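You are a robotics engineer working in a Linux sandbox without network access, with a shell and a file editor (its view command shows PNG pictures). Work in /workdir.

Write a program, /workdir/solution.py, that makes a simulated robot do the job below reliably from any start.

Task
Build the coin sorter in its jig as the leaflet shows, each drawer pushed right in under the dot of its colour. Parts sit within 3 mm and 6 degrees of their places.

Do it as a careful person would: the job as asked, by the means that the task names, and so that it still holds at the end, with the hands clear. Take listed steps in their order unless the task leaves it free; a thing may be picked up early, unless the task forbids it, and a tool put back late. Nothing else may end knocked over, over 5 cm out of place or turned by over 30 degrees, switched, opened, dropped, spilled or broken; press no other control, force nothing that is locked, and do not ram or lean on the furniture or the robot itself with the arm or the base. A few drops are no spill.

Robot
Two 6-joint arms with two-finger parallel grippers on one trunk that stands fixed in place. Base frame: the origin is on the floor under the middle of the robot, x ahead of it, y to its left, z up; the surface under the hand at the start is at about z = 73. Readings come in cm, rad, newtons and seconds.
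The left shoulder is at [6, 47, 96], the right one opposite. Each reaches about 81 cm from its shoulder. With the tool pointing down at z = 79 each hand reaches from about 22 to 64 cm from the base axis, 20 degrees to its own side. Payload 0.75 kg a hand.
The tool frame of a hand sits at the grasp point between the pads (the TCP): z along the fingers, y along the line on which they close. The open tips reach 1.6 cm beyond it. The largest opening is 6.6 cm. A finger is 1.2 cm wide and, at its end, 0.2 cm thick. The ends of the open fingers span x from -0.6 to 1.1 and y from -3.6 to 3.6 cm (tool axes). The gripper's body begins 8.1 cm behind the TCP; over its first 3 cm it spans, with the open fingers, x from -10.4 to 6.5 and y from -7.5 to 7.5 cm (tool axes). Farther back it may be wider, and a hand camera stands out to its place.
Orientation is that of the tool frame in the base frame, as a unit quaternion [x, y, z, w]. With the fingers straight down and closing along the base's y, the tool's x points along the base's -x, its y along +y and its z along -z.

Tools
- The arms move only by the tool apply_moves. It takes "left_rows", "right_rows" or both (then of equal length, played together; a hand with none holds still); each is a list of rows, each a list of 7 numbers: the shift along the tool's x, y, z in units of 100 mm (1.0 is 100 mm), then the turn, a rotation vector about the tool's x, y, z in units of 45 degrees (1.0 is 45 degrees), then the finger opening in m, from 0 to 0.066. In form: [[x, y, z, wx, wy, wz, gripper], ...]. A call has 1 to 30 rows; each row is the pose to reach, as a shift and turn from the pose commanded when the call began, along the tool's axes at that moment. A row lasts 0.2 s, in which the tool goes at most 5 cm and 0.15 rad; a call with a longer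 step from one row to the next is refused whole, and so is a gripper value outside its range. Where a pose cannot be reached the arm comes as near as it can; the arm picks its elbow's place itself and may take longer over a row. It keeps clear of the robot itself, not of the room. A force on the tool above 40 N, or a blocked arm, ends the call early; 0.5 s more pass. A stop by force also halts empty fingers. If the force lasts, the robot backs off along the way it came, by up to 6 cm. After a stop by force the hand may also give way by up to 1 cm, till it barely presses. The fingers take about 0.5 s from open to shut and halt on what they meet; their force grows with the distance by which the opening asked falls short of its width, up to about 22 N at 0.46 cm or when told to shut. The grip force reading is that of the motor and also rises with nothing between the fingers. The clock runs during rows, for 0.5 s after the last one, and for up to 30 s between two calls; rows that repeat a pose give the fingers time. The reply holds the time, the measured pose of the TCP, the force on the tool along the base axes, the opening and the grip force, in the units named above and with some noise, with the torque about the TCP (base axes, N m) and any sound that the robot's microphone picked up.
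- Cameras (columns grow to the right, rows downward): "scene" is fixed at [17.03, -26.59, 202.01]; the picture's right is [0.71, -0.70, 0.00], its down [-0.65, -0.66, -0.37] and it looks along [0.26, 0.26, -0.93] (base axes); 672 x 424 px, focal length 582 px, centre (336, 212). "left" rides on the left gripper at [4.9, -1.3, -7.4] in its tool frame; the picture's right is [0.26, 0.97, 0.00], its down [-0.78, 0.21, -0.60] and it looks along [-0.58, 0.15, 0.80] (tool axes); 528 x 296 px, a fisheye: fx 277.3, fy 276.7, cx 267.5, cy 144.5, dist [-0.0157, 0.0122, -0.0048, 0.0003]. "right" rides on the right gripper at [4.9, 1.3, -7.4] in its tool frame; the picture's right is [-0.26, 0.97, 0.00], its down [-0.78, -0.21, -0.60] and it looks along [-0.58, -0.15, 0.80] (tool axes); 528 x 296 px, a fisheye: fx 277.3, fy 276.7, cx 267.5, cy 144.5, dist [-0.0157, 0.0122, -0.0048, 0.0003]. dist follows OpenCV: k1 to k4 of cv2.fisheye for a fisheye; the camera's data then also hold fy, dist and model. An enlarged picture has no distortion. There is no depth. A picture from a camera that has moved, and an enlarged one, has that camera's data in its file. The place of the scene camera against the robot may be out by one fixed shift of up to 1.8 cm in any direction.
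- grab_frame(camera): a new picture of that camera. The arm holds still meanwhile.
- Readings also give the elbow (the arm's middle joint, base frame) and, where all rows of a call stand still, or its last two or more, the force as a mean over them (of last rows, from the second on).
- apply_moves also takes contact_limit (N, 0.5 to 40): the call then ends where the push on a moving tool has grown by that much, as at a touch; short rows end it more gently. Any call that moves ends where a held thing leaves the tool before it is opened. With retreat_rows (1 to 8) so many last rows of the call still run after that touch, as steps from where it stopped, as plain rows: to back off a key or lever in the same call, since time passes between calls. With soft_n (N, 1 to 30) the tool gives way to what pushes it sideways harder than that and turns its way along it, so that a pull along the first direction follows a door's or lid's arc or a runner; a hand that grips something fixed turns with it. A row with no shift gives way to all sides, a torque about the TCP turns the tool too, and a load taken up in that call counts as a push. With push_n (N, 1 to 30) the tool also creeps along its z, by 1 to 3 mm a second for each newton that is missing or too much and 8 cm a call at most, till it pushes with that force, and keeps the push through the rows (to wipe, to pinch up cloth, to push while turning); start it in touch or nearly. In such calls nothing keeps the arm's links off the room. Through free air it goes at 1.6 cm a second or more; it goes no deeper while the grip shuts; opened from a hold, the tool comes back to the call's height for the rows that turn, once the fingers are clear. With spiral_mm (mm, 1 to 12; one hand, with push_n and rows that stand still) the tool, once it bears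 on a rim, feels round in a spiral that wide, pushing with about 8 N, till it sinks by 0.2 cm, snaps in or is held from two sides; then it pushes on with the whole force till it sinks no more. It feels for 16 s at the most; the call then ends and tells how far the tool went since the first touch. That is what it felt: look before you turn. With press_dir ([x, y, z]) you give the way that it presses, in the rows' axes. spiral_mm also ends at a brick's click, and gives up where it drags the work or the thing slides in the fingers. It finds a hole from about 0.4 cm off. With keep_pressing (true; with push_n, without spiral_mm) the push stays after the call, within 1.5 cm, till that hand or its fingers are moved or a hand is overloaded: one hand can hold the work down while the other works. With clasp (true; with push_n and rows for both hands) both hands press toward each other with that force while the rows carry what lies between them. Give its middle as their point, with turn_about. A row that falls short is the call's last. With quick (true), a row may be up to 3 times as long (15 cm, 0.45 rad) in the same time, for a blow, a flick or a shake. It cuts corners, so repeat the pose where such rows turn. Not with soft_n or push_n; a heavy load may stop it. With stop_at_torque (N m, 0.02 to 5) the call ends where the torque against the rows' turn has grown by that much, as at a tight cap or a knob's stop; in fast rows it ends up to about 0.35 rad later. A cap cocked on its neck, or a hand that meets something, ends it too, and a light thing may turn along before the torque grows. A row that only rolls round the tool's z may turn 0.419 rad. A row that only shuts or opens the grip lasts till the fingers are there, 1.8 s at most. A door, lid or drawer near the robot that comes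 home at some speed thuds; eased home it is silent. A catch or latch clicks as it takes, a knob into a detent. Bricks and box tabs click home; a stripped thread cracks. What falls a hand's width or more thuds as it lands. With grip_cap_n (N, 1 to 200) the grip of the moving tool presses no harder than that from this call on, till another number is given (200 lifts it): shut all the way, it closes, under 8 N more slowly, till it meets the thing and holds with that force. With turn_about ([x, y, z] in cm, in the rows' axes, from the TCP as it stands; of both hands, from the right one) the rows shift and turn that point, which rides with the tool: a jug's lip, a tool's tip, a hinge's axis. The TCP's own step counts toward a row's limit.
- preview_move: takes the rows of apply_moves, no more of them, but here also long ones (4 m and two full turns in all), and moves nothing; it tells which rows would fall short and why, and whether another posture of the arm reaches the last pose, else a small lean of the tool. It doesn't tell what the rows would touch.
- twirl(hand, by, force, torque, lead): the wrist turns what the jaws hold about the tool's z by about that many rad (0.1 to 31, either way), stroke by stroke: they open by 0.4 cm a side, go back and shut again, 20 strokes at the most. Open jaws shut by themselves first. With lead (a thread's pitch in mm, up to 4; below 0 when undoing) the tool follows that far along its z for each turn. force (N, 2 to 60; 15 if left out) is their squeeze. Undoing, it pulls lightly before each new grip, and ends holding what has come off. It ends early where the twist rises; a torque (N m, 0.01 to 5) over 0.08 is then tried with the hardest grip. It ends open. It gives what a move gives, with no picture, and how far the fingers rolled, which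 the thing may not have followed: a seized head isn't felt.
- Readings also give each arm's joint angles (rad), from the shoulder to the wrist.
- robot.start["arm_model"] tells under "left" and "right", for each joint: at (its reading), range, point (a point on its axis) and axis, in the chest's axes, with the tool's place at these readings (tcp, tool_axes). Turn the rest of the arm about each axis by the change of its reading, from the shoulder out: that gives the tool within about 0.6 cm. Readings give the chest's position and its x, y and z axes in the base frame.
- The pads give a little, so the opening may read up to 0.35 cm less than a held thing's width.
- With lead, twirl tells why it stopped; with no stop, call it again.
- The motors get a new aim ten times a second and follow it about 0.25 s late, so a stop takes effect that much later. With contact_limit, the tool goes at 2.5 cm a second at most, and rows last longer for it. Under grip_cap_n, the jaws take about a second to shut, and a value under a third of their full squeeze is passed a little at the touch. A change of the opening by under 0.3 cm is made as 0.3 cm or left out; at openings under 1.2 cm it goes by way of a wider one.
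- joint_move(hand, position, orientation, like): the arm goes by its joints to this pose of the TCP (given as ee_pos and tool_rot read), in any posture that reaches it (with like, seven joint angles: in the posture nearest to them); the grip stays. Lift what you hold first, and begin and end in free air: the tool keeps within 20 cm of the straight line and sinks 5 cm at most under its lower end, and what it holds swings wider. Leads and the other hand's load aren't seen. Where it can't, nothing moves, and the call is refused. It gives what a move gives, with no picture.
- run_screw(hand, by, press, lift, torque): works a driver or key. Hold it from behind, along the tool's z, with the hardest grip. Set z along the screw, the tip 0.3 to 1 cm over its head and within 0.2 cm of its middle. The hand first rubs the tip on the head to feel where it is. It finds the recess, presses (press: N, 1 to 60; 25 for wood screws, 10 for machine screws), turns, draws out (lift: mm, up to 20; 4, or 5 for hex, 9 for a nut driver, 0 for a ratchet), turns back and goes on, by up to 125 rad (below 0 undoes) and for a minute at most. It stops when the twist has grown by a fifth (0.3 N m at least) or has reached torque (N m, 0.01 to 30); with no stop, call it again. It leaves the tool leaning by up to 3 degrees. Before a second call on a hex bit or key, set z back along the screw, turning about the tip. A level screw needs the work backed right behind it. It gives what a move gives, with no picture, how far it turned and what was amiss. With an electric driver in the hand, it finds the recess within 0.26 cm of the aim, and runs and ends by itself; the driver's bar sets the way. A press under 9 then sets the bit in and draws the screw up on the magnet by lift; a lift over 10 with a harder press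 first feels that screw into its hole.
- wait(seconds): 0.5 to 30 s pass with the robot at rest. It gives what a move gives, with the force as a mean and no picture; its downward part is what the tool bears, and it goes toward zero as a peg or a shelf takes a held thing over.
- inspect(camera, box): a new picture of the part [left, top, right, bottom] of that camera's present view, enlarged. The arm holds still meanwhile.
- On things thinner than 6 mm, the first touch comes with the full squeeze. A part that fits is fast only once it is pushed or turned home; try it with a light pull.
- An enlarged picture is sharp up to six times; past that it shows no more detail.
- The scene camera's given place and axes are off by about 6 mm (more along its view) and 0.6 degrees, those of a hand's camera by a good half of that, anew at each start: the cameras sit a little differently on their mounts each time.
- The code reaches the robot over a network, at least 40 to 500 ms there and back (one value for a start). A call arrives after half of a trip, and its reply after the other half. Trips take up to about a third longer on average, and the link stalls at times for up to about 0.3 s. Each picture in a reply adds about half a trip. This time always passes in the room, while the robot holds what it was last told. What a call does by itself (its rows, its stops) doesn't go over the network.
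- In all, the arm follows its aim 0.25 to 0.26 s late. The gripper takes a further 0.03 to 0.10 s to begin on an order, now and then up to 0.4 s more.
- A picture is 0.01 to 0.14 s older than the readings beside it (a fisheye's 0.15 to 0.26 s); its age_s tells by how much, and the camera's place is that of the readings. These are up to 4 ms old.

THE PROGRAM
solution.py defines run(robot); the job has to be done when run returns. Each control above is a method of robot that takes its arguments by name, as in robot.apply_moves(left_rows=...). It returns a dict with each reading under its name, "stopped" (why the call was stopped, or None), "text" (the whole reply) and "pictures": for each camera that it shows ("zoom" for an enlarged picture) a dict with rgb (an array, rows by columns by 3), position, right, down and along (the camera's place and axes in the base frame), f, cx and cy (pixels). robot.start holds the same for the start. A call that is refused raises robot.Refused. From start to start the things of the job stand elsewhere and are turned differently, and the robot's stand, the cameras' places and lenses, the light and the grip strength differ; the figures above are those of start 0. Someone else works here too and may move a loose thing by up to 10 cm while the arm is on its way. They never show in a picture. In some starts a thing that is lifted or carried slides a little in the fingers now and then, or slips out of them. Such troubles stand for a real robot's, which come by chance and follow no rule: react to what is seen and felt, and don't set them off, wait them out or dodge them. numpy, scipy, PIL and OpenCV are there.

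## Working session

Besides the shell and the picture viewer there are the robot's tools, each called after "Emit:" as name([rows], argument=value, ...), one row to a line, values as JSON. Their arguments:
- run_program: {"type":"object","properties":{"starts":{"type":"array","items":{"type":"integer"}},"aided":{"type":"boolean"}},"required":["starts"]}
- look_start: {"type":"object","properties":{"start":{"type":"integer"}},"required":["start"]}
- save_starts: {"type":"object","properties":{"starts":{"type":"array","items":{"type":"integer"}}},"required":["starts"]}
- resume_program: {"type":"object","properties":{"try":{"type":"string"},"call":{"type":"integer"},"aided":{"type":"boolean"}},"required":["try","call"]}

Start 0 reads:
time: 0.0
left_ee_pos: [40.57, 25.09, 100.34]
left_tool_rot: [0.0, 1.0, 0.003, -0.005]
left_wrist_force: [0.6, 0.6, -0.5]
left_moment: [-0.03, 0.0, -0.02]
left_width: 6.6
left_gripper_force: 0.1
left_joint angles: [0.565, 0.188, 0.0, 1.517, 0.002, 1.45, 0.564]
left_elbow: [15.69, 40.9, 124.3]
right_ee_pos: [33.96, -10.05, 100.0]
right_tool_rot: [-0.001, 1.0, -0.004, -0.003]
right_wrist_force: [0.1, -0.3, 0.0]
right_moment: [-0.02, -0.01, -0.02]
right_width: 6.6
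right_gripper_force: 0.0
right_joint angles: [0.923, 0.377, 0.0, 1.251, 0.0, 1.525, 0.922]
right_elbow: [16.01, -33.8, 121.71]
chest position: [0.01, -0.0, 96.03]
chest axes: [[1.0, 0.0004, 0.0], [-0.0004, 1.0, 0.0], [0.0, 0.0, 1.0]]
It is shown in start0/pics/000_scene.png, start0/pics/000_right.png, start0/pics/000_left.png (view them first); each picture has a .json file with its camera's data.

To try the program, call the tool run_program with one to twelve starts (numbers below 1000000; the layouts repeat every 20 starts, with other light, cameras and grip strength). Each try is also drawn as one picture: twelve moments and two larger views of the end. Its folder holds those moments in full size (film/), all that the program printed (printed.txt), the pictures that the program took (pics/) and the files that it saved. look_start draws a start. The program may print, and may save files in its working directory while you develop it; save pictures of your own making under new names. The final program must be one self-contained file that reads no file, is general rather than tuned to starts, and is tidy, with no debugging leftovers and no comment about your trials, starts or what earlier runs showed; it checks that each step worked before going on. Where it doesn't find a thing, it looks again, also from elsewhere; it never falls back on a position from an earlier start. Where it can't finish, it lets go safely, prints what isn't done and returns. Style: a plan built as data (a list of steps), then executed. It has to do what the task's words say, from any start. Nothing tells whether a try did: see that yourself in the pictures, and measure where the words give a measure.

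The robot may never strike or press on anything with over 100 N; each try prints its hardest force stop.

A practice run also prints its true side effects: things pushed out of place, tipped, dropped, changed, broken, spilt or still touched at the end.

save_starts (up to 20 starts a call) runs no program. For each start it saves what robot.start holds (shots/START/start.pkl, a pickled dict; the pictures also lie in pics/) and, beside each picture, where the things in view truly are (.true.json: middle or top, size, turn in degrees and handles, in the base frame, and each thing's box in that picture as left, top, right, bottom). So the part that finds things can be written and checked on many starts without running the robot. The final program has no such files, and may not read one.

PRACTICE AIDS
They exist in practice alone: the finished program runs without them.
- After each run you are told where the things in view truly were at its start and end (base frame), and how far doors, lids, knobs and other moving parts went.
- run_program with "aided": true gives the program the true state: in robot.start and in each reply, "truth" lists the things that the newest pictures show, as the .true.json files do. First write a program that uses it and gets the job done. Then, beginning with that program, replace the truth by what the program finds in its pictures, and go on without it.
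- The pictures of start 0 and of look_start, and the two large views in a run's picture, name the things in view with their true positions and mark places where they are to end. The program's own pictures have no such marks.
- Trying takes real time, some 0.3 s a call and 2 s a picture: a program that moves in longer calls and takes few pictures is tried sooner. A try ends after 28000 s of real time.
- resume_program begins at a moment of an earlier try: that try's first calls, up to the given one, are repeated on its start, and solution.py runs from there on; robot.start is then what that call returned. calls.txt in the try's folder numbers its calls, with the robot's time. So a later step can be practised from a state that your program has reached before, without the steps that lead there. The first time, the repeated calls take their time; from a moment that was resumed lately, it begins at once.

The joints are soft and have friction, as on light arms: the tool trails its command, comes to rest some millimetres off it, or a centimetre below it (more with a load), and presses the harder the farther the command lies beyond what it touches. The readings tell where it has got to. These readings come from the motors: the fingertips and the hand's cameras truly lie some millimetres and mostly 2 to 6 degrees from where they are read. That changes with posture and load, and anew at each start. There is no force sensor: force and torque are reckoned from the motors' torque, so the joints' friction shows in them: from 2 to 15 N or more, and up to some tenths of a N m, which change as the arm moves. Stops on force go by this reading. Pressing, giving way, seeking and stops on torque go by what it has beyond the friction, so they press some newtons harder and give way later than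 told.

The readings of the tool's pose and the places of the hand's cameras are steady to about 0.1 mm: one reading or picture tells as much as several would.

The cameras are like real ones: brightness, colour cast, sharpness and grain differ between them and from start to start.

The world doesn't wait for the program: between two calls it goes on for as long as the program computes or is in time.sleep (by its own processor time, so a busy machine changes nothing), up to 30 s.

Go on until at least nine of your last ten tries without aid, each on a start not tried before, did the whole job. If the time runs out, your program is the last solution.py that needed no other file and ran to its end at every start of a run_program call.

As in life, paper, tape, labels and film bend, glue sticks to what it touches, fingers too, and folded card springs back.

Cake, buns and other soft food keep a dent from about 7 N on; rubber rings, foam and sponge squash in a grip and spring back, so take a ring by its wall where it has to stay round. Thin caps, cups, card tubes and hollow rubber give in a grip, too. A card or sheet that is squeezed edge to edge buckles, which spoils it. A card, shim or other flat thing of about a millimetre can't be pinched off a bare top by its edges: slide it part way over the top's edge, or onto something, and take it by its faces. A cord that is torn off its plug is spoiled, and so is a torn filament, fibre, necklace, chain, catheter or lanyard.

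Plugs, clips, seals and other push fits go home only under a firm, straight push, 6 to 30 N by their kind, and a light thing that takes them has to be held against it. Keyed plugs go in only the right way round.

```bash
cd /workdir; ls -laR . | head -50; cat start0/pics/*.json; nproc; free -g; python3 -c "import cv2, scipy, numpy; print(cv2.__version__, scipy.__version__, numpy.__version__)"; pip list 2>/dev/null
```

```text
.:
total 16
drwxr-xr-x  4 agent agent 4096 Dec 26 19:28 .
drwxr-xr-x 22 root  root  4096 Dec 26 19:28 ..
drwxr-xr-x  2 agent agent 4096 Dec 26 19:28 pics
drwxr-xr-x  3 agent agent 4096 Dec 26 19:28 start0

./pics:
total 8
drwxr-xr-x 2 agent agent 4096 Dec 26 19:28 .
drwxr-xr-x 4 agent agent 4096 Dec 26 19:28 ..

./start0:
total 12
drwxr-xr-x 3 agent agent 4096 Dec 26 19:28 .
drwxr-xr-x 4 agent agent 4096 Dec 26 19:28 ..
drwxr-xr-x 2 agent agent 4096 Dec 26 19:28 pics

./start0/pics:
total 920
drwxr-xr-x 2 agent agent   4096 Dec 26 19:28 .
drwxr-xr-x 3 agent agent   4096 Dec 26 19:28 ..
-rw-r--r-- 1 agent agent    272 Jan  1  1970 000_left.json
-rw-r--r-- 1 agent agent 227645 Jan  1  1970 000_left.png
-rw-r--r-- 1 agent agent    272 Jan  1  1970 000_right.json
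-rw-r--r-- 1 agent agent 226284 Jan  1  1970 000_right.png
-rw-r--r-- 1 agent agent    196 Jan  1  1970 000_scene.json
-rw-r--r-- 1 agent agent 459479 Jan  1  1970 000_scene.png
{"position": [35.74, 23.81, 107.74], "right": [-0.2563, 0.9666, 0.0079], "down": [0.7821, 0.2026, 0.5893], "along": [0.568, 0.1572, -0.8079], "f": 277.3, "cx": 267.5, "cy": 144.5, "fy": 276.7, "dist": [-0.0157, 0.0122, -0.0048, 0.0003], "model": "fisheye", "age_s": 0.175}{"position": [29.13, -8.68, 107.44], "right": [0.2533, 0.9674, -0.0116], "down": [0.78, -0.1971, 0.594], "along": [0.5722, -0.1594, -0.8044], "f": 277.3, "cx": 267.5, "cy": 144.5, "fy": 276.7, "dist": [-0.0157, 0.0122, -0.0048, 0.0003], "model": "fisheye", "age_s": 0.217}{"position": [17.03, -26.59, 202.01], "right": [0.7112, -0.703, 0.0], "down": [-0.6541, -0.6617, -0.3665], "along": [0.2576, 0.2606, -0.9304], "f": 582.5, "cx": 336.0, "cy": 212.0, "age_s": 0.024}2
               total        used        free      shared  buff/cache   available
Mem:               3           0           3           0           0           3
Swap:              0           0           0
4.12.0 1.16.1 2.3.5
```

View /workdir/start0/pics/000_scene.png

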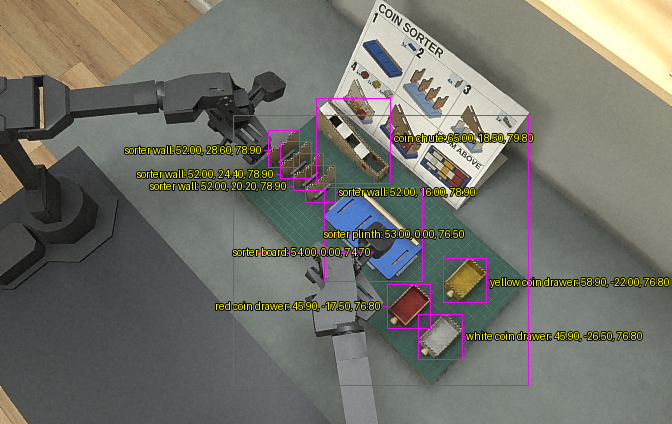

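View /workdir/start0/pics/000_right.png

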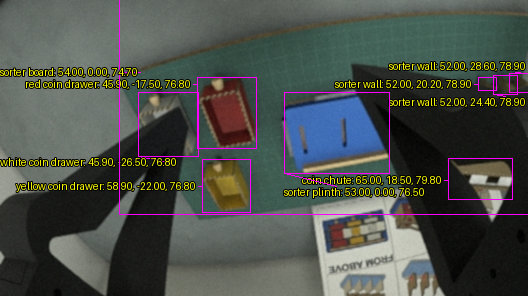

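View /workdir/start0/pics/000_left.png

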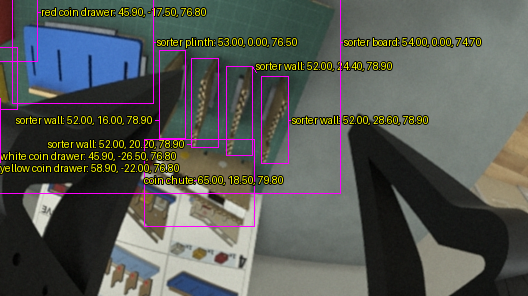

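Emit:
save_starts(starts=[0,1,2,3,4,5,6,7,8,9,10,11,12,13,14,15,16,17,18,19])

```text
shots/0: start.pkl, pics/000_scene.true.json, pics/000_right.true.json, pics/000_left.true.json
shots/1: start.pkl, pics/000_scene.true.json, pics/000_right.true.json, pics/000_left.true.json
shots/2: start.pkl, pics/000_scene.true.json, pics/000_right.true.json, pics/000_left.true.json
shots/3: start.pkl, pics/000_scene.true.json, pics/000_right.true.json, pics/000_left.true.json
shots/4: start.pkl, pics/000_scene.true.json, pics/000_right.true.json, pics/000_left.true.json
shots/5: start.pkl, pics/000_scene.true.json, pics/000_right.true.json, pics/000_left.true.json
shots/6: start.pkl, pics/000_scene.true.json, pics/000_right.true.json, pics/000_left.true.json
shots/7: start.pkl, pics/000_scene.true.json, pics/000_right.true.json, pics/000_left.true.json
shots/8: start.pkl, pics/000_scene.true.json, pics/000_right.true.json, pics/000_left.true.json
shots/9: start.pkl, pics/000_scene.true.json, pics/000_right.true.json, pics/000_left.true.json
shots/10: start.pkl, pics/000_scene.true.json, pics/000_right.true.json, pics/000_left.true.json
shots/11: start.pkl, pics/000_scene.true.json, pics/000_right.true.json, pics/000_left.true.json
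shots/12: start.pkl, pics/000_scene.true.json, pics/000_right.true.json, pics/000_left.true.json
shots/13: start.pkl, pics/000_scene.true.json, pics/000_right.true.json, pics/000_left.true.json
shots/14: start.pkl, pics/000_scene.true.json, pics/000_right.true.json, pics/000_left.true.json
shots/15: start.pkl, pics/000_scene.true.json, pics/000_right.true.json, pics/000_left.true.json
shots/16: start.pkl, pics/000_scene.true.json, pics/000_right.true.json, pics/000_left.true.json
shots/17: start.pkl, pics/000_scene.true.json, pics/000_right.true.json, pics/000_left.true.json
shots/18: start.pkl, pics/000_scene.true.json, pics/000_right.true.json, pics/000_left.true.json
shots/19: start.pkl, pics/000_scene.true.json, pics/000_right.true.json, pics/000_left.true.json
```

```bash
cd /workdir; ls -la shots/0 shots/0/pics; cat shots/0/pics/000_scene.true.json; echo; python3 -c "
import pickle
d=pickle.load(open('shots/0/start.pkl','rb'))
for k,v in d.items():
    if k=='pictures':
        for c,p in v.items(): print(c,{a:(b if a!='rgb' else b.shape) for a,b in p.items()})
    else: print(k,repr(v))
"
```

```text
shots/0:
total 1768
drwxr-xr-x  3 agent agent    4096 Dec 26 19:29 .
drwxr-xr-x 22 agent agent    4096 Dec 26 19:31 ..
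drwxr-xr-x  2 agent agent    4096 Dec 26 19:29 pics
-rw-r--r--  1 agent agent 1797368 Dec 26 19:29 start.pkl

shots/0/pics:
total 932
drwxr-xr-x 2 agent agent   4096 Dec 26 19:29 .
drwxr-xr-x 3 agent agent   4096 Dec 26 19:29 ..
-rw-r--r-- 1 agent agent    272 Jan  1  1970 000_left.json
-rw-r--r-- 1 agent agent 222305 Jan  1  1970 000_left.png
-rw-r--r-- 1 agent agent   1661 Jan  1  1970 000_left.true.json
-rw-r--r-- 1 agent agent    272 Jan  1  1970 000_right.json
-rw-r--r-- 1 agent agent 225757 Jan  1  1970 000_right.png
-rw-r--r-- 1 agent agent   1634 Jan  1  1970 000_right.true.json
-rw-r--r-- 1 agent agent    196 Jan  1  1970 000_scene.json
-rw-r--r-- 1 agent agent 463463 Jan  1  1970 000_scene.png
-rw-r--r-- 1 agent agent   1671 Jan  1  1970 000_scene.true.json
{"time_s": 0.0, "things": [{"name": "sorter wall", "centre": [52.0, 16.0, 78.9], "size": [0.5, 8.6, 7.9], "yaw": -90.0, "tilt": 0, "foot_top_z": [75.0, 82.9], "box": [305, 165, 335, 202]}, {"name": "sorter wall", "centre": [52.0, 20.2, 78.9], "size": [0.5, 8.6, 7.9], "yaw": -90.0, "tilt": 0, "foot_top_z": [75.0, 82.9], "box": [293, 153, 323, 190]}, {"name": "sorter wall", "centre": [52.0, 24.4, 78.9], "size": [0.5, 8.6, 7.9], "yaw": -90.0, "tilt": 0, "foot_top_z": [75.0, 82.9], "box": [280, 141, 311, 178]}, {"name": "sorter wall", "centre": [52.0, 28.6, 78.9], "size": [0.5, 8.6, 7.9], "yaw": -90.0, "tilt": 0, "foot_top_z": [75.0, 82.9], "box": [268, 130, 299, 167]}, {"name": "coin chute", "centre": [65.0, 18.5, 79.8], "size": [20.6, 4.0, 9.6], "yaw": -90.0, "tilt": 0, "foot_top_z": [75.0, 84.6], "box": [316, 98, 390, 183]}, {"name": "white coin drawer", "centre": [45.9, -26.5, 76.8], "size": [5.1, 9.3, 3.6], "yaw": -90.0, "tilt": 0, "foot_top_z": [75.0, 78.6], "box": [418, 314, 462, 359]}, {"name": "yellow coin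 drawer", "centre": [58.9, -22.0, 76.8], "size": [5.1, 9.3, 3.6], "yaw": -90.0, "tilt": 0, "foot_top_z": [75.0, 78.6], "box": [443, 258, 486, 302]}, {"name": "red coin drawer", "centre": [45.9, -17.5, 76.8], "size": [5.1, 9.3, 3.6], "yaw": -90.0, "tilt": 0, "foot_top_z": [75.0, 78.6], "box": [387, 284, 430, 328]}, {"name": "sorter plinth", "centre": [53.0, 0.0, 76.5], "size": [21.0, 11.0, 3.0], "yaw": -90.0, "tilt": 0, "foot_top_z": [75.0, 78.0], "box": [324, 187, 422, 281]}, {"name": "sorter board", "centre": [54.0, 0.0, 74.7], "size": [64.0, 32.0, 3.4], "yaw": -90.0, "tilt": 0, "foot_top_z": [73.0, 76.4], "box": [233, 115, 528, 385]}]}
stopped None
text 'time: 0.0\nleft_ee_pos: [40.57, 25.09, 100.34]\nleft_tool_rot: [0.0, 1.0, 0.003, -0.005]\nleft_wrist_force: [0.6, 0.6, -0.5]\nleft_moment: [-0.03, 0.0, -0.02]\nleft_width: 6.6\nleft_gripper_force: 0.1\nleft_joint angles: [0.565, 0.188, 0.0, 1.517, 0.002, 1.45, 0.564]\nleft_elbow: [15.69, 40.9, 124.3]\nright_ee_pos: [33.96, -10.05, 100.0]\nright_tool_rot: [-0.001, 1.0, -0.004, -0.003]\nright_wrist_force: [0.1, -0.3, 0.0]\nright_moment: [-0.02, -0.01, -0.02]\nright_width: 6.6\nright_gripper_force: 0.0\nright_joint angles: [0.923, 0.377, 0.0, 1.251, 0.0, 1.525, 0.922]\nright_elbow: [16.01, -33.8, 121.71]\nchest position: [0.01, -0.0, 96.03]\nchest axes: [[1.0, 0.0004, 0.0], [-0.0004, 1.0, 0.0], [0.0, 0.0, 1.0]]'
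time 0.0
left_ee_pos [40.57, 25.09, 100.34]
left_tool_rot [0.0, 1.0, 0.003, -0.005]
left_wrist_force [0.6, 0.6, -0.5]
left_moment [-0.03, 0.0, -0.02]
left_width 6.6
left_gripper_force 0.1
left_joint angles [0.565, 0.188, 0.0, 1.517, 0.002, 1.45, 0.564]
left_elbow [15.69, 40.9, 124.3]
right_ee_pos [33.96, -10.05, 100.0]
right_tool_rot [-0.001, 1.0, -0.004, -0.003]
right_wrist_force [0.1, -0.3, 0.0]
right_moment [-0.02, -0.01, -0.02]
right_width 6.6
right_gripper_force 0.0
right_joint angles [0.923, 0.377, 0.0, 1.251, 0.0, 1.525, 0.922]
right_elbow [16.01, -33.8, 121.71]
chest position [0.01, -0.0, 96.03]
chest axes [[1.0, 0.0004, 0.0], [-0.0004, 1.0, 0.0], [0.0, 0.0, 1.0]]
scene {'position': array([ 17.03, -26.59, 202.01]), 'right': array([ 0.7112, -0.703 ,  0.    ]), 'down': array([-0.6541, -0.6617, -0.3665]), 'along': array([ 0.2576,  0.2606, -0.9304]), 'f': 582.5, 'cx': 336.0, 'cy': 212.0, 'age_s': 0.024, 'rgb': (424, 672, 3)}
right {'position': array([ 29.13,  -8.68, 107.44]), 'right': array([ 0.2533,  0.9674, -0.0116]), 'down': array([ 0.78  , -0.1971,  0.594 ]), 'along': array([ 0.5722, -0.1594, -0.8044]), 'f': 277.3, 'cx': 267.5, 'cy': 144.5, 'fy': 276.7, 'dist': array([-0.0157,  0.0122, -0.0048,  0.0003]), 'model': 'fisheye', 'age_s': 0.217, 'rgb': (296, 528, 3)}
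left {'position': array([ 35.74,  23.81, 107.74]), 'right': array([-0.2563,  0.9666,  0.0079]), 'down': array([0.7821, 0.2026, 0.5893]), 'along': array([ 0.568 ,  0.1572, -0.8079]), 'f': 277.3, 'cx': 267.5, 'cy': 144.5, 'fy': 276.7, 'dist': array([-0.0157,  0.0122, -0.0048,  0.0003]), 'model': 'fisheye', 'age_s': 0.175, 'rgb': (296, 528, 3)}
arm_model {'left': {'at': [0.56531, 0.18902, 0.0, 1.51652, 0.00087, 1.44967, 0.56322], 'range': [[-3.05433, 3.05433], [-1.81514, 1.22173], [0.0, 0.0], [0.03491, 3.10669], [-3.05433, 3.05433], [-1.8326, 2.19911], [-3.05433, 3.05433]], 'point': [[6.0, 47.0, -4.8], [6.0, 47.0, 0.0], [6.0, 47.0, 0.0], [15.7, 40.85, 28.35], [32.43, 30.23, 25.66], [40.8, 24.92, 24.32], [40.67, 24.99, 13.85]], 'axis': [[0.0, 0.0, -1.0], [0.5357, 0.8444, 0.0], [0.0, 0.0, 0.0], [0.5357, 0.8444, 0.0], [-0.8368, 0.5309, 0.1342], [0.5356, 0.8445, -0.0009], [0.0119, -0.0065, 0.9999]], 'slides': [False, False, False, False, False, False, False], 'tcp': [40.57, 25.05, 4.35], 'tool_axes': [[-0.9999, 0.0012, 0.0111], [0.0013, 1.0, 0.0065], [-0.0111, 0.0065, -0.9999]]}, 'right': {'at': [0.92293, 0.37734, 0.0, 1.2507, 0.00052, 1.52489, 0.92084], 'range': [[-3.05433, 3.05433], [-1.81514, 1.22173], [0.0, 0.0], [0.03491, 3.10669], [-3.05433, 3.05433], [-1.8326, 2.19911], [-3.05433, 3.05433]], 'point': [[6.0, -47.0, -4.81], [6.0, -47.0, 0.0], [6.0, -47.0, 0.0], [16.01, -33.77, 25.7], [28.06, -17.85, 24.55], [34.09, -9.89, 23.98], [34.01, -9.99, 13.51]], 'axis': [[0.0, 0.0, 1.0], [-0.7973, 0.6035, 0.0], [0.0, 0.0, 0.0], [-0.7973, 0.6035, 0.0], [0.6025, 0.796, -0.0572], [-0.7973, 0.6036, 0.0005], [-0.0072, -0.0088, -0.9999]], 'slides': [False, False, False, False, False, False, False], 'tcp': [33.95, -10.07, 4.01], 'tool_axes': [[-1.0, -0.0012, 0.0065], [-0.0013, 1.0, -0.0088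], [-0.0064, -0.0088, -0.9999]]}}
```

```bash
cd /workdir; python3 -c "
from PIL import Image
for g in range(2):
    im=Image.new('RGB',(672*3,424*4))
    for i in range(10):
        s=g*10+i
        im.paste(Image.open(f'shots/{s}/pics/000_scene.png'),((i%3)*672,(i//3)*424))
    im.save(f'pics/all{g}.png')
"
```

```text
(no output)
```

View /workdir/pics/all0.png

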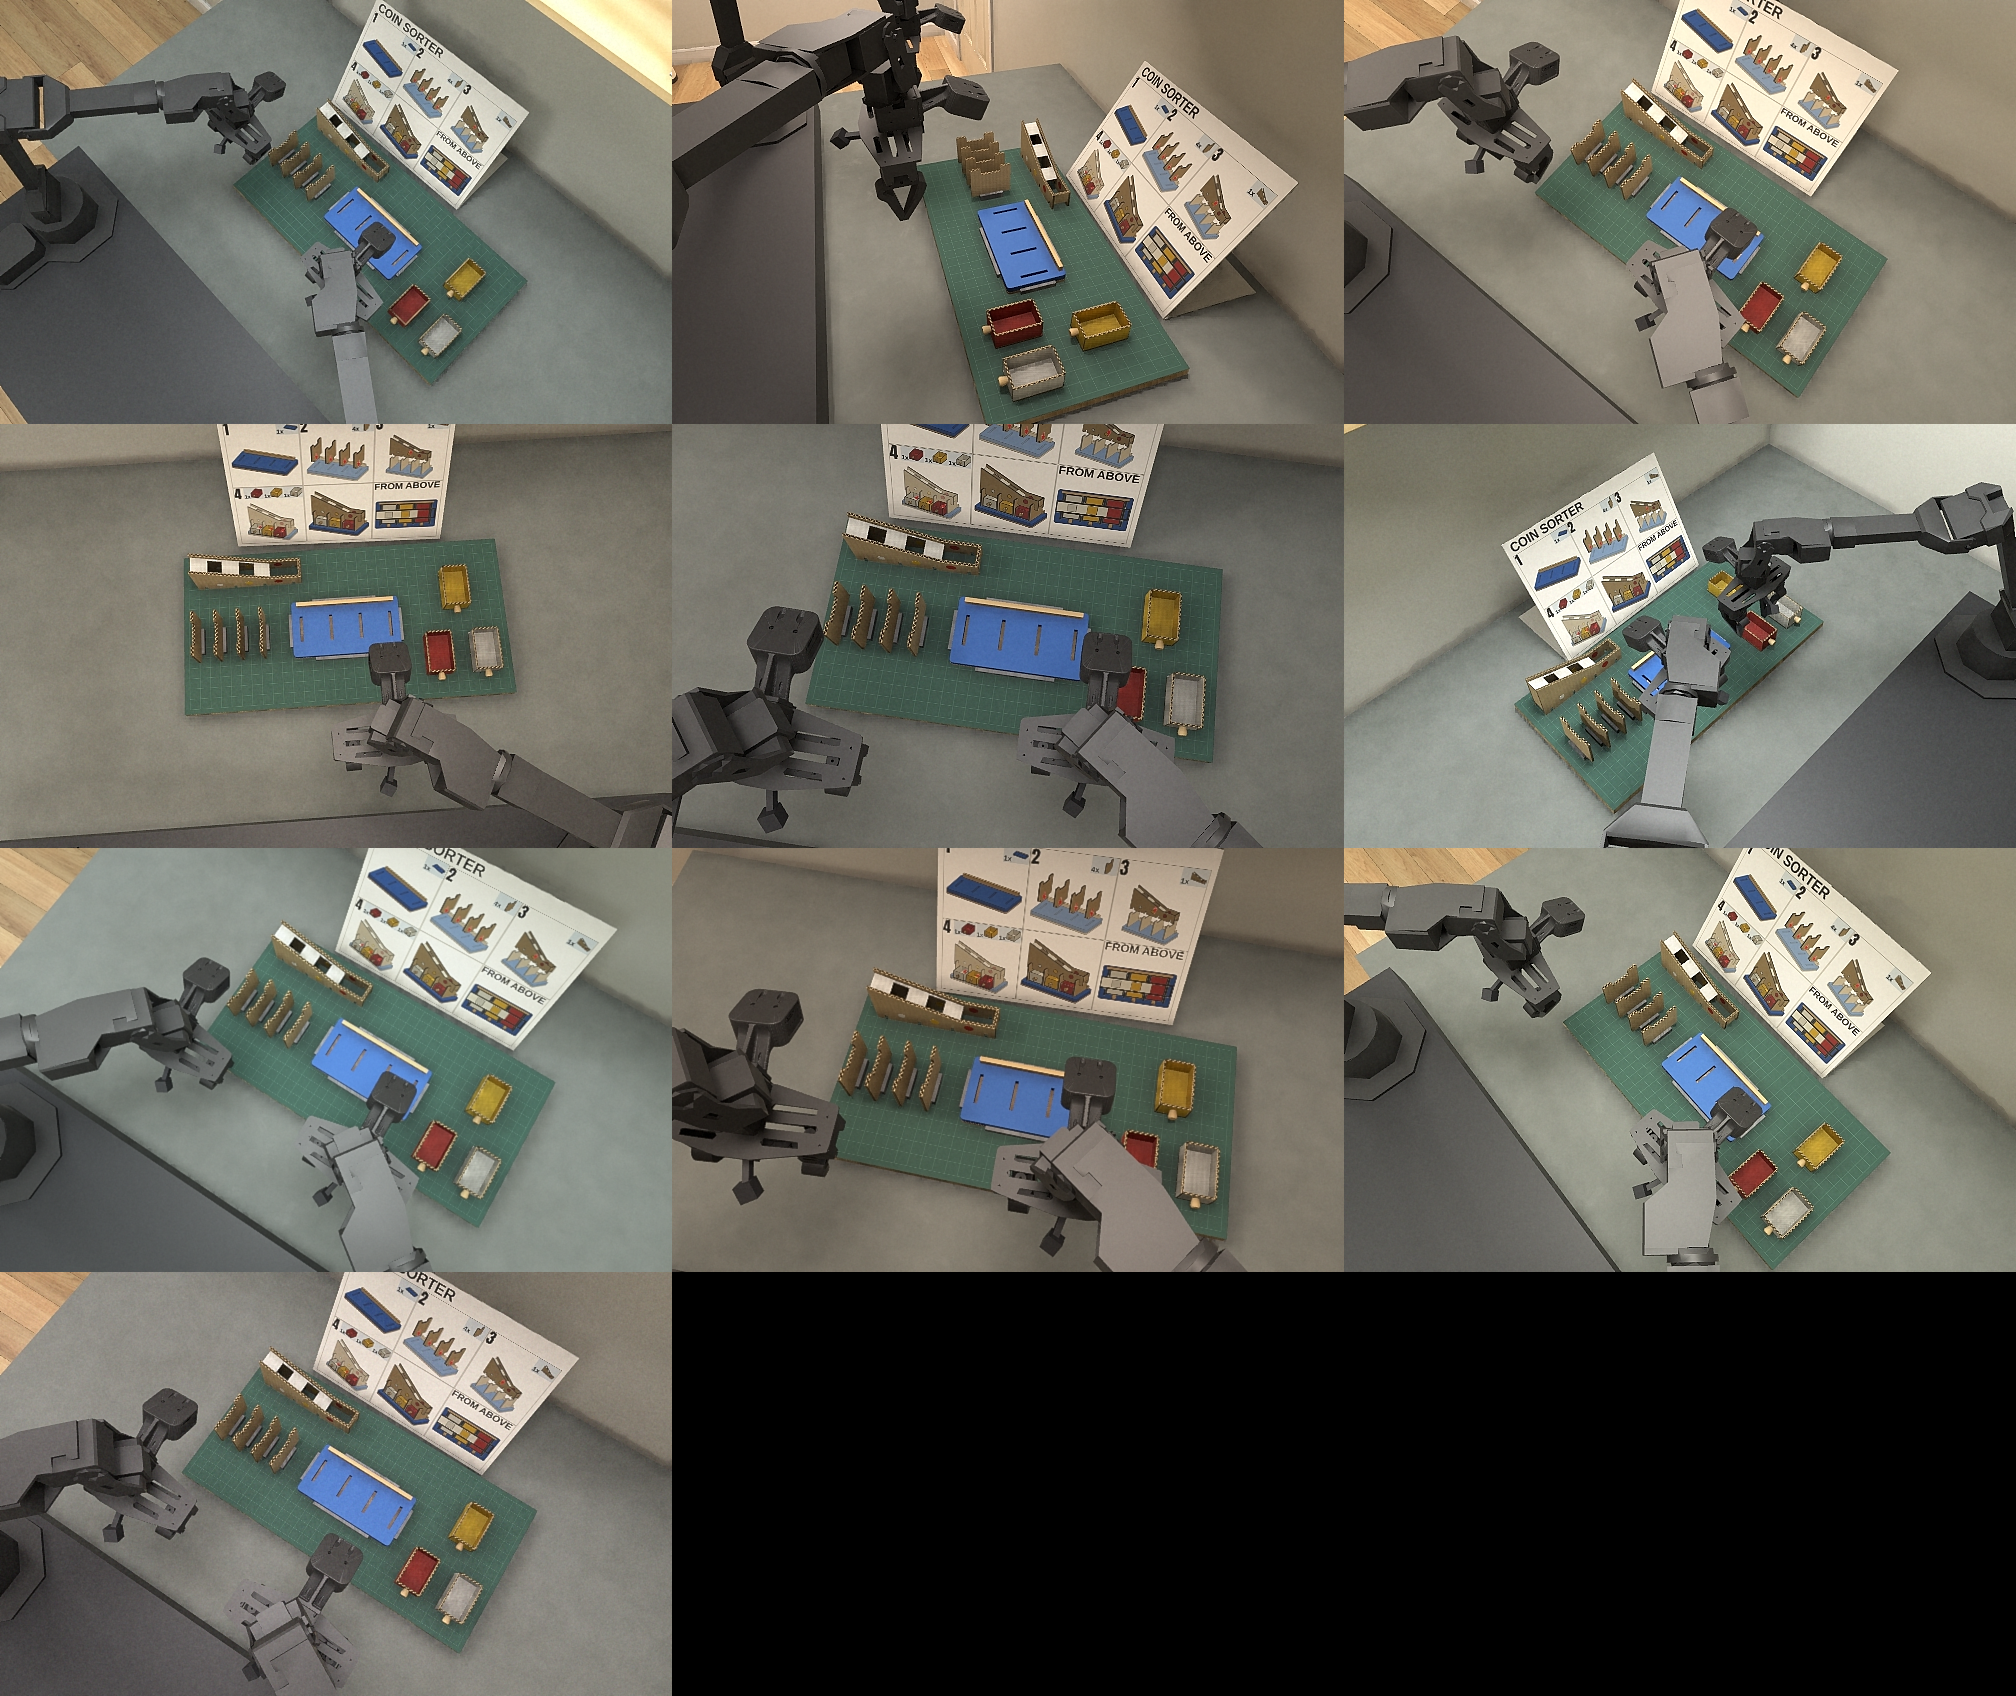

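```bash
cd /workdir; python3 -c "
import json,pickle
for s in range(20):
    t=json.load(open(f'shots/{s}/pics/000_scene.true.json'))
    d=pickle.load(open(f'shots/{s}/start.pkl','rb'))
    print(s,d['left_ee_pos'],d['right_ee_pos'],d['chest position'],d['pictures']['scene']['position'],d['pictures']['scene']['f'], d['arm_model']['left']['point'][1])
    print('   ',' | '.join(f\"{x['name'].replace('sorter ','').replace('coin ','')} {x['centre']} {x['yaw']}\" for x in t['things']))
    print('   ',set((x['name'][-5:],tuple(x['size'])) for x in t['things']))
"
```

```text
0 [40.57, 25.09, 100.34] [33.96, -10.05, 100.0] [0.01, -0.0, 96.03] [ 17.03 -26.59 202.01] 582.5 [6.0, 47.0, 0.0]
    wall [52.0, 16.0, 78.9] -90.0 | wall [52.0, 20.2, 78.9] -90.0 | wall [52.0, 24.4, 78.9] -90.0 | wall [52.0, 28.6, 78.9] -90.0 | chute [65.0, 18.5, 79.8] -90.0 | white drawer [45.9, -26.5, 76.8] -90.0 | yellow drawer [58.9, -22.0, 76.8] -90.0 | red drawer [45.9, -17.5, 76.8] -90.0 | plinth [53.0, 0.0, 76.5] -90.0 | board [54.0, 0.0, 74.7] -90.0
    {('board', (64.0, 32.0, 3.4)), ('linth', (21.0, 11.0, 3.0)), ('rawer', (5.1, 9.3, 3.6)), ('chute', (20.6, 4.0, 9.6)), (' wall', (0.5, 8.6, 7.9))}
1 [37.26, 18.95, 100.88] [33.13, -12.43, 103.15] [-0.01, 0.0, 96.0] [ 32.68 -58.4  140.51] 465.7 [6.0, 47.0, 0.0]
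    wall [52.0, 16.0, 78.9] -90.0 | wall [52.0, 20.2, 78.9] -90.0 | wall [52.0, 24.4, 78.9] -90.0 | wall [52.0, 28.6, 78.9] -90.0 | chute [65.0, 18.5, 79.8] -90.0 | white drawer [45.8, -26.5, 76.8] -90.0 | yellow drawer [58.8, -22.0, 76.8] -90.0 | red drawer [45.8, -17.5, 76.8] -90.0 | plinth [53.0, 0.0, 76.5] -90.0 | board [54.0, 0.0, 74.7] -90.0
    {('board', (64.0, 32.0, 3.4)), ('linth', (21.0, 11.0, 3.0)), ('rawer', (5.1, 9.3, 3.6)), ('chute', (20.6, 4.0, 9.6)), (' wall', (0.5, 8.6, 7.9))}
2 [35.96, 21.48, 106.14] [34.34, -8.65, 101.24] [-0.0, 0.01, 96.0] [ 25.63 -13.46 167.59] 490.2 [6.0, 47.0, 0.0]
    wall [52.0, 16.0, 78.9] -90.0 | wall [52.0, 20.2, 78.9] -90.0 | wall [52.0, 24.4, 78.9] -90.0 | wall [52.0, 28.6, 78.9] -90.0 | chute [65.0, 18.5, 79.8] -90.0 | white drawer [45.9, -26.5, 76.8] -90.0 | yellow drawer [58.9, -22.0, 76.8] -90.0 | red drawer [45.9, -17.5, 76.8] -90.0 | plinth [53.0, 0.0, 76.5] -90.0 | board [54.0, 0.0, 74.7] -90.0
    {('board', (64.0, 32.0, 3.4)), ('linth', (21.0, 11.0, 3.0)), ('rawer', (5.1, 9.3, 3.6)), ('chute', (20.6, 4.0, 9.6)), (' wall', (0.5, 8.6, 7.9))}
3 [31.2, 72.88, 95.29] [27.99, -7.65, 107.13] [-0.0, 0.01, 96.0] [ 24.23  -1.83 187.63] 582.5 [6.0, 47.0, 0.0]
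    wall [52.0, 11.0, 78.9] -90.0 | wall [52.0, 15.2, 78.9] -90.0 | wall [52.0, 19.4, 78.9] -90.0 | wall [52.0, 23.6, 78.9] -90.0 | chute [65.0, 13.5, 79.8] -90.0 | white drawer [45.9, -31.5, 76.8] -90.0 | yellow drawer [58.9, -27.0, 76.8] -90.0 | red drawer [45.9, -22.5, 76.8] -90.0 | plinth [53.0, -5.0, 76.5] -90.0 | board [54.0, -5.0, 74.7] -90.0
    {('board', (64.0, 32.0, 3.4)), ('linth', (21.0, 11.0, 3.0)), ('rawer', (5.1, 9.3, 3.6)), ('chute', (20.6, 4.0, 9.6)), (' wall', (0.5, 8.6, 7.9))}
4 [30.23, 18.56, 108.56] [34.11, -9.41, 99.53] [0.01, -0.01, 96.0] [ 29.69  -1.96 167.98] 582.5 [6.0, 47.0, 0.0]
    wall [52.0, 16.0, 78.9] -90.0 | wall [52.0, 20.2, 78.9] -90.0 | wall [52.0, 24.4, 78.9] -90.0 | wall [52.0, 28.6, 78.9] -90.0 | chute [65.0, 18.5, 79.8] -90.0 | white drawer [45.8, -26.5, 76.8] -90.0 | yellow drawer [58.8, -22.0, 76.8] -90.0 | red drawer [45.8, -17.5, 76.8] -90.0 | plinth [53.0, 0.0, 76.5] -90.0 | board [54.0, 0.0, 74.7] -90.0
    {('board', (64.0, 32.0, 3.4)), ('linth', (21.0, 11.0, 3.0)), ('rawer', (5.1, 9.3, 3.6)), ('chute', (20.6, 4.0, 9.6)), (' wall', (0.5, 8.6, 7.9))}
5 [32.75, 13.66, 102.12] [40.33, -10.97, 96.46] [0.02, 0.0, 96.0] [  1.32  44.46 181.33] 582.5 [6.0, 47.0, 0.0]
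    wall [52.0, 11.0, 78.9] -90.0 | wall [52.0, 15.2, 78.9] -90.0 | wall [52.0, 19.4, 78.9] -90.0 | wall [52.0, 23.6, 78.9] -90.0 | chute [65.0, 13.5, 79.8] -90.0 | white drawer [45.8, -31.5, 76.8] -90.0 | yellow drawer [58.8, -27.0, 76.8] -90.0 | red drawer [45.8, -22.5, 76.8] -90.0 | plinth [53.0, -5.0, 76.5] -90.0 | board [54.0, -5.0, 74.7] -90.0 | leaflet [81.0, -9.0, 86.3] -89.0
    {('aflet', (42.0, 19.3, 26.5)), ('board', (64.0, 32.0, 3.4)), ('linth', (21.0, 11.0, 3.0)), ('rawer', (5.1, 9.3, 3.6)), ('chute', (20.6, 4.0, 9.6)), (' wall', (0.5, 8.6, 7.9))}
6 [35.82, 21.52, 98.63] [34.88, -5.83, 99.85] [-0.0, 0.01, 95.99] [ 34.46  -4.92 168.73] 479.5 [6.0, 47.0, 0.0]
    wall [52.0, 16.0, 78.9] -90.0 | wall [52.0, 20.2, 78.9] -90.0 | wall [52.0, 24.4, 78.9] -90.0 | wall [52.0, 28.6, 78.9] -90.0 | chute [65.0, 18.5, 79.8] -90.0 | white drawer [45.9, -26.5, 76.8] -90.0 | yellow drawer [58.9, -22.0, 76.8] -90.0 | red drawer [45.9, -17.5, 76.8] -90.0 | plinth [53.0, 0.0, 76.5] -90.0 | board [54.0, 0.0, 74.7] -90.0
    {('board', (64.0, 32.0, 3.4)), ('linth', (21.0, 11.0, 3.0)), ('rawer', (5.1, 9.3, 3.6)), ('chute', (20.6, 4.0, 9.6)), (' wall', (0.5, 8.6, 7.9))}
7 [31.25, 16.67, 108.05] [33.24, -12.16, 101.64] [0.0, 0.0, 96.01] [ 19.56  -8.05 163.85] 582.5 [6.0, 47.0, 0.0]
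    wall [52.0, 11.0, 78.9] -90.0 | wall [52.0, 15.2, 78.9] -90.0 | wall [52.0, 19.4, 78.9] -90.0 | wall [52.0, 23.6, 78.9] -90.0 | chute [65.0, 13.5, 79.8] -90.0 | white drawer [45.8, -31.5, 76.8] -90.0 | yellow drawer [58.8, -27.0, 76.8] -90.0 | red drawer [45.8, -22.5, 76.8] -90.0 | plinth [53.0, -5.0, 76.5] -90.0 | board [54.0, -5.0, 74.7] -90.0
    {('board', (64.0, 32.0, 3.4)), ('linth', (21.0, 11.0, 3.0)), ('rawer', (5.1, 9.3, 3.6)), ('chute', (20.6, 4.0, 9.6)), (' wall', (0.5, 8.6, 7.9))}
8 [34.15, 24.17, 101.98] [33.67, -10.92, 100.85] [-0.0, 0.01, 95.99] [ 28.95 -17.33 168.15] 478.7 [6.0, 47.0, 0.0]
    wall [52.0, 16.0, 78.9] -90.0 | wall [52.0, 20.2, 78.9] -90.0 | wall [52.0, 24.4, 78.9] -90.0 | wall [52.0, 28.6, 78.9] -90.0 | chute [65.0, 18.5, 79.8] -90.0 | white drawer [45.9, -26.5, 76.8] -90.0 | yellow drawer [58.9, -22.0, 76.8] -90.0 | red drawer [45.9, -17.5, 76.8] -90.0 | plinth [53.0, 0.0, 76.5] -90.0 | board [54.0, 0.0, 74.7] -90.0
    {('board', (64.0, 32.0, 3.4)), ('linth', (21.0, 11.0, 3.0)), ('rawer', (5.1, 9.3, 3.6)), ('chute', (20.6, 4.0, 9.6)), (' wall', (0.5, 8.6, 7.9))}
9 [30.43, 18.23, 107.42] [28.55, -5.0, 105.67] [0.01, -0.01, 96.0] [ 33.53  -5.47 169.11] 484.8 [6.0, 47.0, 0.0]
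    wall [52.0, 16.0, 78.9] -90.0 | wall [52.0, 20.2, 78.9] -90.0 | wall [52.0, 24.4, 78.9] -90.0 | wall [52.0, 28.6, 78.9] -90.0 | chute [65.0, 18.5, 79.8] -90.0 | white drawer [45.9, -26.5, 76.8] -90.0 | yellow drawer [58.9, -22.0, 76.8] -90.0 | red drawer [45.9, -17.5, 76.8] -90.0 | plinth [53.0, 0.0, 76.5] -90.0 | board [54.0, 0.0, 74.7] -90.0
    {('board', (64.0, 32.0, 3.4)), ('linth', (21.0, 11.0, 3.0)), ('rawer', (5.1, 9.3, 3.6)), ('chute', (20.6, 4.0, 9.6)), (' wall', (0.5, 8.6, 7.9))}
10 [35.05, 22.81, 106.03] [34.72, -6.78, 99.04] [-0.01, 0.01, 96.0] [ 31.45  64.46 131.49] 518.9 [6.0, 47.0, 0.0]
    wall [52.0, 16.0, 78.9] -90.0 | wall [52.0, 20.2, 78.9] -90.0 | wall [52.0, 24.4, 78.9] -90.0 | wall [52.0, 28.6, 78.9] -90.0 | chute [65.0, 18.5, 79.8] -90.0 | white drawer [45.8, -26.5, 76.8] -90.0 | yellow drawer [58.8, -22.0, 76.8] -90.0 | red drawer [45.8, -17.5, 76.8] -90.0 | plinth [53.0, 0.0, 76.5] -90.0 | board [54.0, 0.0, 74.7] -90.0
    {('board', (64.0, 32.0, 3.4)), ('linth', (21.0, 11.0, 3.0)), ('rawer', (5.1, 9.3, 3.6)), ('chute', (20.6, 4.0, 9.6)), (' wall', (0.5, 8.6, 7.9))}
11 [29.89, 18.98, 109.43] [33.48, -11.57, 100.22] [0.01, 0.0, 96.01] [ 31.21  -5.49 170.16] 581.8 [6.0, 47.0, 0.0]
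    wall [52.0, 16.0, 78.9] -90.0 | wall [52.0, 20.2, 78.9] -90.0 | wall [52.0, 24.4, 78.9] -90.0 | wall [52.0, 28.6, 78.9] -90.0 | chute [65.0, 18.5, 79.8] -90.0 | white drawer [45.8, -26.5, 76.8] -90.0 | yellow drawer [58.8, -22.0, 76.8] -90.0 | red drawer [45.8, -17.5, 76.8] -90.0 | plinth [53.0, 0.0, 76.5] -90.0 | board [54.0, 0.0, 74.7] -90.0
    {('board', (64.0, 32.0, 3.4)), ('linth', (21.0, 11.0, 3.0)), ('rawer', (5.1, 9.3, 3.6)), ('chute', (20.6, 4.0, 9.6)), (' wall', (0.5, 8.6, 7.9))}
12 [36.52, 20.44, 103.51] [28.32, -6.19, 104.34] [0.0, -0.0, 96.01] [ 31.21 -23.2  164.59] 450.7 [6.0, 47.0, 0.0]
    wall [52.0, 16.0, 78.9] -90.0 | wall [52.0, 20.2, 78.9] -90.0 | wall [52.0, 24.4, 78.9] -90.0 | wall [52.0, 28.6, 78.9] -90.0 | chute [65.0, 18.5, 79.8] -90.0 | white drawer [45.9, -26.5, 76.8] -90.0 | yellow drawer [58.9, -22.0, 76.8] -90.0 | red drawer [45.9, -17.5, 76.8] -90.0 | plinth [53.0, 0.0, 76.5] -90.0 | board [54.0, 0.0, 74.7] -90.0
    {('board', (64.0, 32.0, 3.4)), ('linth', (21.0, 11.0, 3.0)), ('rawer', (5.1, 9.3, 3.6)), ('chute', (20.6, 4.0, 9.6)), (' wall', (0.5, 8.6, 7.9))}
13 [31.26, 16.75, 109.42] [33.78, -10.6, 102.2] [0.02, -0.0, 96.01] [ 34.46 -11.76 169.01] 465.8 [6.0, 47.0, 0.0]
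    wall [52.0, 16.0, 78.9] -90.0 | wall [52.0, 20.2, 78.9] -90.0 | wall [52.0, 24.4, 78.9] -90.0 | wall [52.0, 28.6, 78.9] -90.0 | chute [65.0, 18.5, 79.8] -90.0 | white drawer [45.8, -26.5, 76.8] -90.0 | yellow drawer [58.8, -22.0, 76.8] -90.0 | red drawer [45.8, -17.5, 76.8] -90.0 | plinth [53.0, 0.0, 76.5] -90.0 | board [54.0, 0.0, 74.7] -90.0
    {('board', (64.0, 32.0, 3.4)), ('linth', (21.0, 11.0, 3.0)), ('rawer', (5.1, 9.3, 3.6)), ('chute', (20.6, 4.0, 9.6)), (' wall', (0.5, 8.6, 7.9))}
14 [34.39, 23.88, 103.61] [27.51, -9.21, 106.52] [0.01, -0.0, 95.99] [ 26.28 -17.12 164.99] 471.0 [6.0, 47.0, 0.0]
    wall [52.0, 16.0, 78.9] -90.0 | wall [52.0, 20.2, 78.9] -90.0 | wall [52.0, 24.4, 78.9] -90.0 | wall [52.0, 28.6, 78.9] -90.0 | chute [65.0, 18.5, 79.8] -90.0 | white drawer [45.9, -26.5, 76.8] -90.0 | yellow drawer [58.9, -22.0, 76.8] -90.0 | red drawer [45.9, -17.5, 76.8] -90.0 | plinth [53.0, 0.0, 76.5] -90.0 | board [54.0, 0.0, 74.7] -90.0
    {('board', (64.0, 32.0, 3.4)), ('linth', (21.0, 11.0, 3.0)), ('rawer', (5.1, 9.3, 3.6)), ('chute', (20.6, 4.0, 9.6)), (' wall', (0.5, 8.6, 7.9))}
15 [33.58, 70.75, 104.4] [36.83, -19.84, 103.83] [0.0, -0.01, 96.0] [ 19.76  27.36 189.8 ] 582.5 [6.0, 47.0, 0.0]
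    wall [52.0, 6.0, 78.9] -90.0 | wall [52.0, 10.2, 78.9] -90.0 | wall [52.0, 14.4, 78.9] -90.0 | wall [52.0, 18.6, 78.9] -90.0 | chute [65.0, 8.5, 79.8] -90.0 | white drawer [45.9, -36.5, 76.8] -90.0 | yellow drawer [58.9, -32.0, 76.8] -90.0 | red drawer [45.9, -27.5, 76.8] -90.0 | plinth [53.0, -10.0, 76.5] -90.0 | board [54.0, -10.0, 74.7] -90.0
    {('board', (64.0, 32.0, 3.4)), ('linth', (21.0, 11.0, 3.0)), ('rawer', (5.1, 9.3, 3.6)), ('chute', (20.6, 4.0, 9.6)), (' wall', (0.5, 8.6, 7.9))}
16 [36.81, 19.91, 99.45] [33.76, -10.72, 102.38] [-0.0, -0.02, 95.99] [ 16.88  93.06 146.96] 582.5 [6.0, 47.0, 0.0]
    wall [52.0, 16.0, 78.9] -90.0 | wall [52.0, 20.2, 78.9] -90.0 | wall [52.0, 24.4, 78.9] -90.0 | wall [52.0, 28.6, 78.9] -90.0 | chute [65.0, 18.5, 79.8] -90.0 | white drawer [45.8, -26.5, 76.8] -90.0 | yellow drawer [58.8, -22.0, 76.8] -90.0 | red drawer [45.8, -17.5, 76.8] -90.0 | plinth [53.0, 0.0, 76.5] -90.0 | board [54.0, 0.0, 74.7] -90.0
    {('board', (64.0, 32.0, 3.4)), ('linth', (21.0, 11.0, 3.0)), ('rawer', (5.1, 9.3, 3.6)), ('chute', (20.6, 4.0, 9.6)), (' wall', (0.5, 8.6, 7.9))}
17 [41.16, 24.71, 100.07] [33.46, -11.54, 101.3] [-0.0, -0.01, 96.01] [ 26.67 -15.97 165.25] 469.4 [6.0, 47.0, 0.0]
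    wall [52.0, 16.0, 78.9] -90.0 | wall [52.0, 20.2, 78.9] -90.0 | wall [52.0, 24.4, 78.9] -90.0 | wall [52.0, 28.6, 78.9] -90.0 | chute [65.0, 18.5, 79.8] -90.0 | white drawer [45.8, -26.5, 76.8] -90.0 | yellow drawer [58.8, -22.0, 76.8] -90.0 | red drawer [45.8, -17.5, 76.8] -90.0 | plinth [53.0, 0.0, 76.5] -90.0 | board [54.0, 0.0, 74.7] -90.0
    {('board', (64.0, 32.0, 3.4)), ('linth', (21.0, 11.0, 3.0)), ('rawer', (5.1, 9.3, 3.6)), ('chute', (20.6, 4.0, 9.6)), (' wall', (0.5, 8.6, 7.9))}
18 [30.57, 17.92, 108.15] [33.27, -12.19, 104.75] [-0.0, -0.01, 96.02] [ 29.45 -11.77 166.85] 488.5 [6.0, 47.0, 0.0]
    wall [52.0, 16.0, 78.9] -90.0 | wall [52.0, 20.2, 78.9] -90.0 | wall [52.0, 24.4, 78.9] -90.0 | wall [52.0, 28.6, 78.9] -90.0 | chute [65.0, 18.5, 79.8] -90.0 | white drawer [45.9, -26.5, 76.8] -90.0 | yellow drawer [58.9, -22.0, 76.8] -90.0 | red drawer [45.9, -17.5, 76.8] -90.0 | plinth [53.0, 0.0, 76.5] -90.0 | board [54.0, 0.0, 74.7] -90.0
    {('board', (64.0, 32.0, 3.4)), ('linth', (21.0, 11.0, 3.0)), ('rawer', (5.1, 9.3, 3.6)), ('chute', (20.6, 4.0, 9.6)), (' wall', (0.5, 8.6, 7.9))}
19 [35.37, 22.37, 102.15] [34.55, -7.69, 103.72] [0.0, 0.01, 96.01] [ 22.5  -12.54 164.51] 500.3 [6.0, 47.0, 0.0]
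    wall [52.0, 16.0, 78.9] -90.0 | wall [52.0, 20.2, 78.9] -90.0 | wall [52.0, 24.4, 78.9] -90.0 | wall [52.0, 28.6, 78.9] -90.0 | chute [65.0, 18.5, 79.8] -90.0 | white drawer [45.9, -26.5, 76.8] -90.0 | yellow drawer [58.9, -22.0, 76.8] -90.0 | red drawer [45.9, -17.5, 76.8] -90.0 | plinth [53.0, 0.0, 76.5] -90.0 | board [54.0, 0.0, 74.7] -90.0
    {('board', (64.0, 32.0, 3.4)), ('linth', (21.0, 11.0, 3.0)), ('rawer', (5.1, 9.3, 3.6)), ('chute', (20.6, 4.0, 9.6)), (' wall', (0.5, 8.6, 7.9))}
```

```bash
cd /workdir; cat > solution.py <<'E'
import numpy as np
def run(robot):
    cam=robot.start['pictures']['scene']
    def pr(p):
        d=np.array(p,float)-cam['position']
        z=d@cam['along']
        return cam['cx']+cam['f']*(d@cam['right'])/z, cam['cy']+cam['f']*(d@cam['down'])/z, z
    y0=[t for t in robot.start['truth'] if t['name']=='sorter plinth'][0]['centre'][1]
    pts=[((53,y0,77),15),((52,y0+22,79),11),((65,y0+18.5,80),14),((46,y0-22,77),11),((59,y0-22,77),8)]
    for dy in (13,0,-13):
        for z,x in ((92,79),(80,74)):
            pts.append(((x,y0-4+dy,z),10))
    for p,r in pts:
        u,v,z=pr(p); h=r*cam['f']/z
        box=[int(max(0,u-h)),int(max(0,v-h*0.8)),int(min(671,u+h)),int(min(423,v+h*0.8))]
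        try:
            o=robot.inspect(camera='scene',box=box)
            print(box,o['text'][:200],{k:(v if k!='rgb' else v.shape) for k,v in o['pictures']['zoom'].items()})
        except Exception as e: print(box,e)
E
```

```text
(no output)
```

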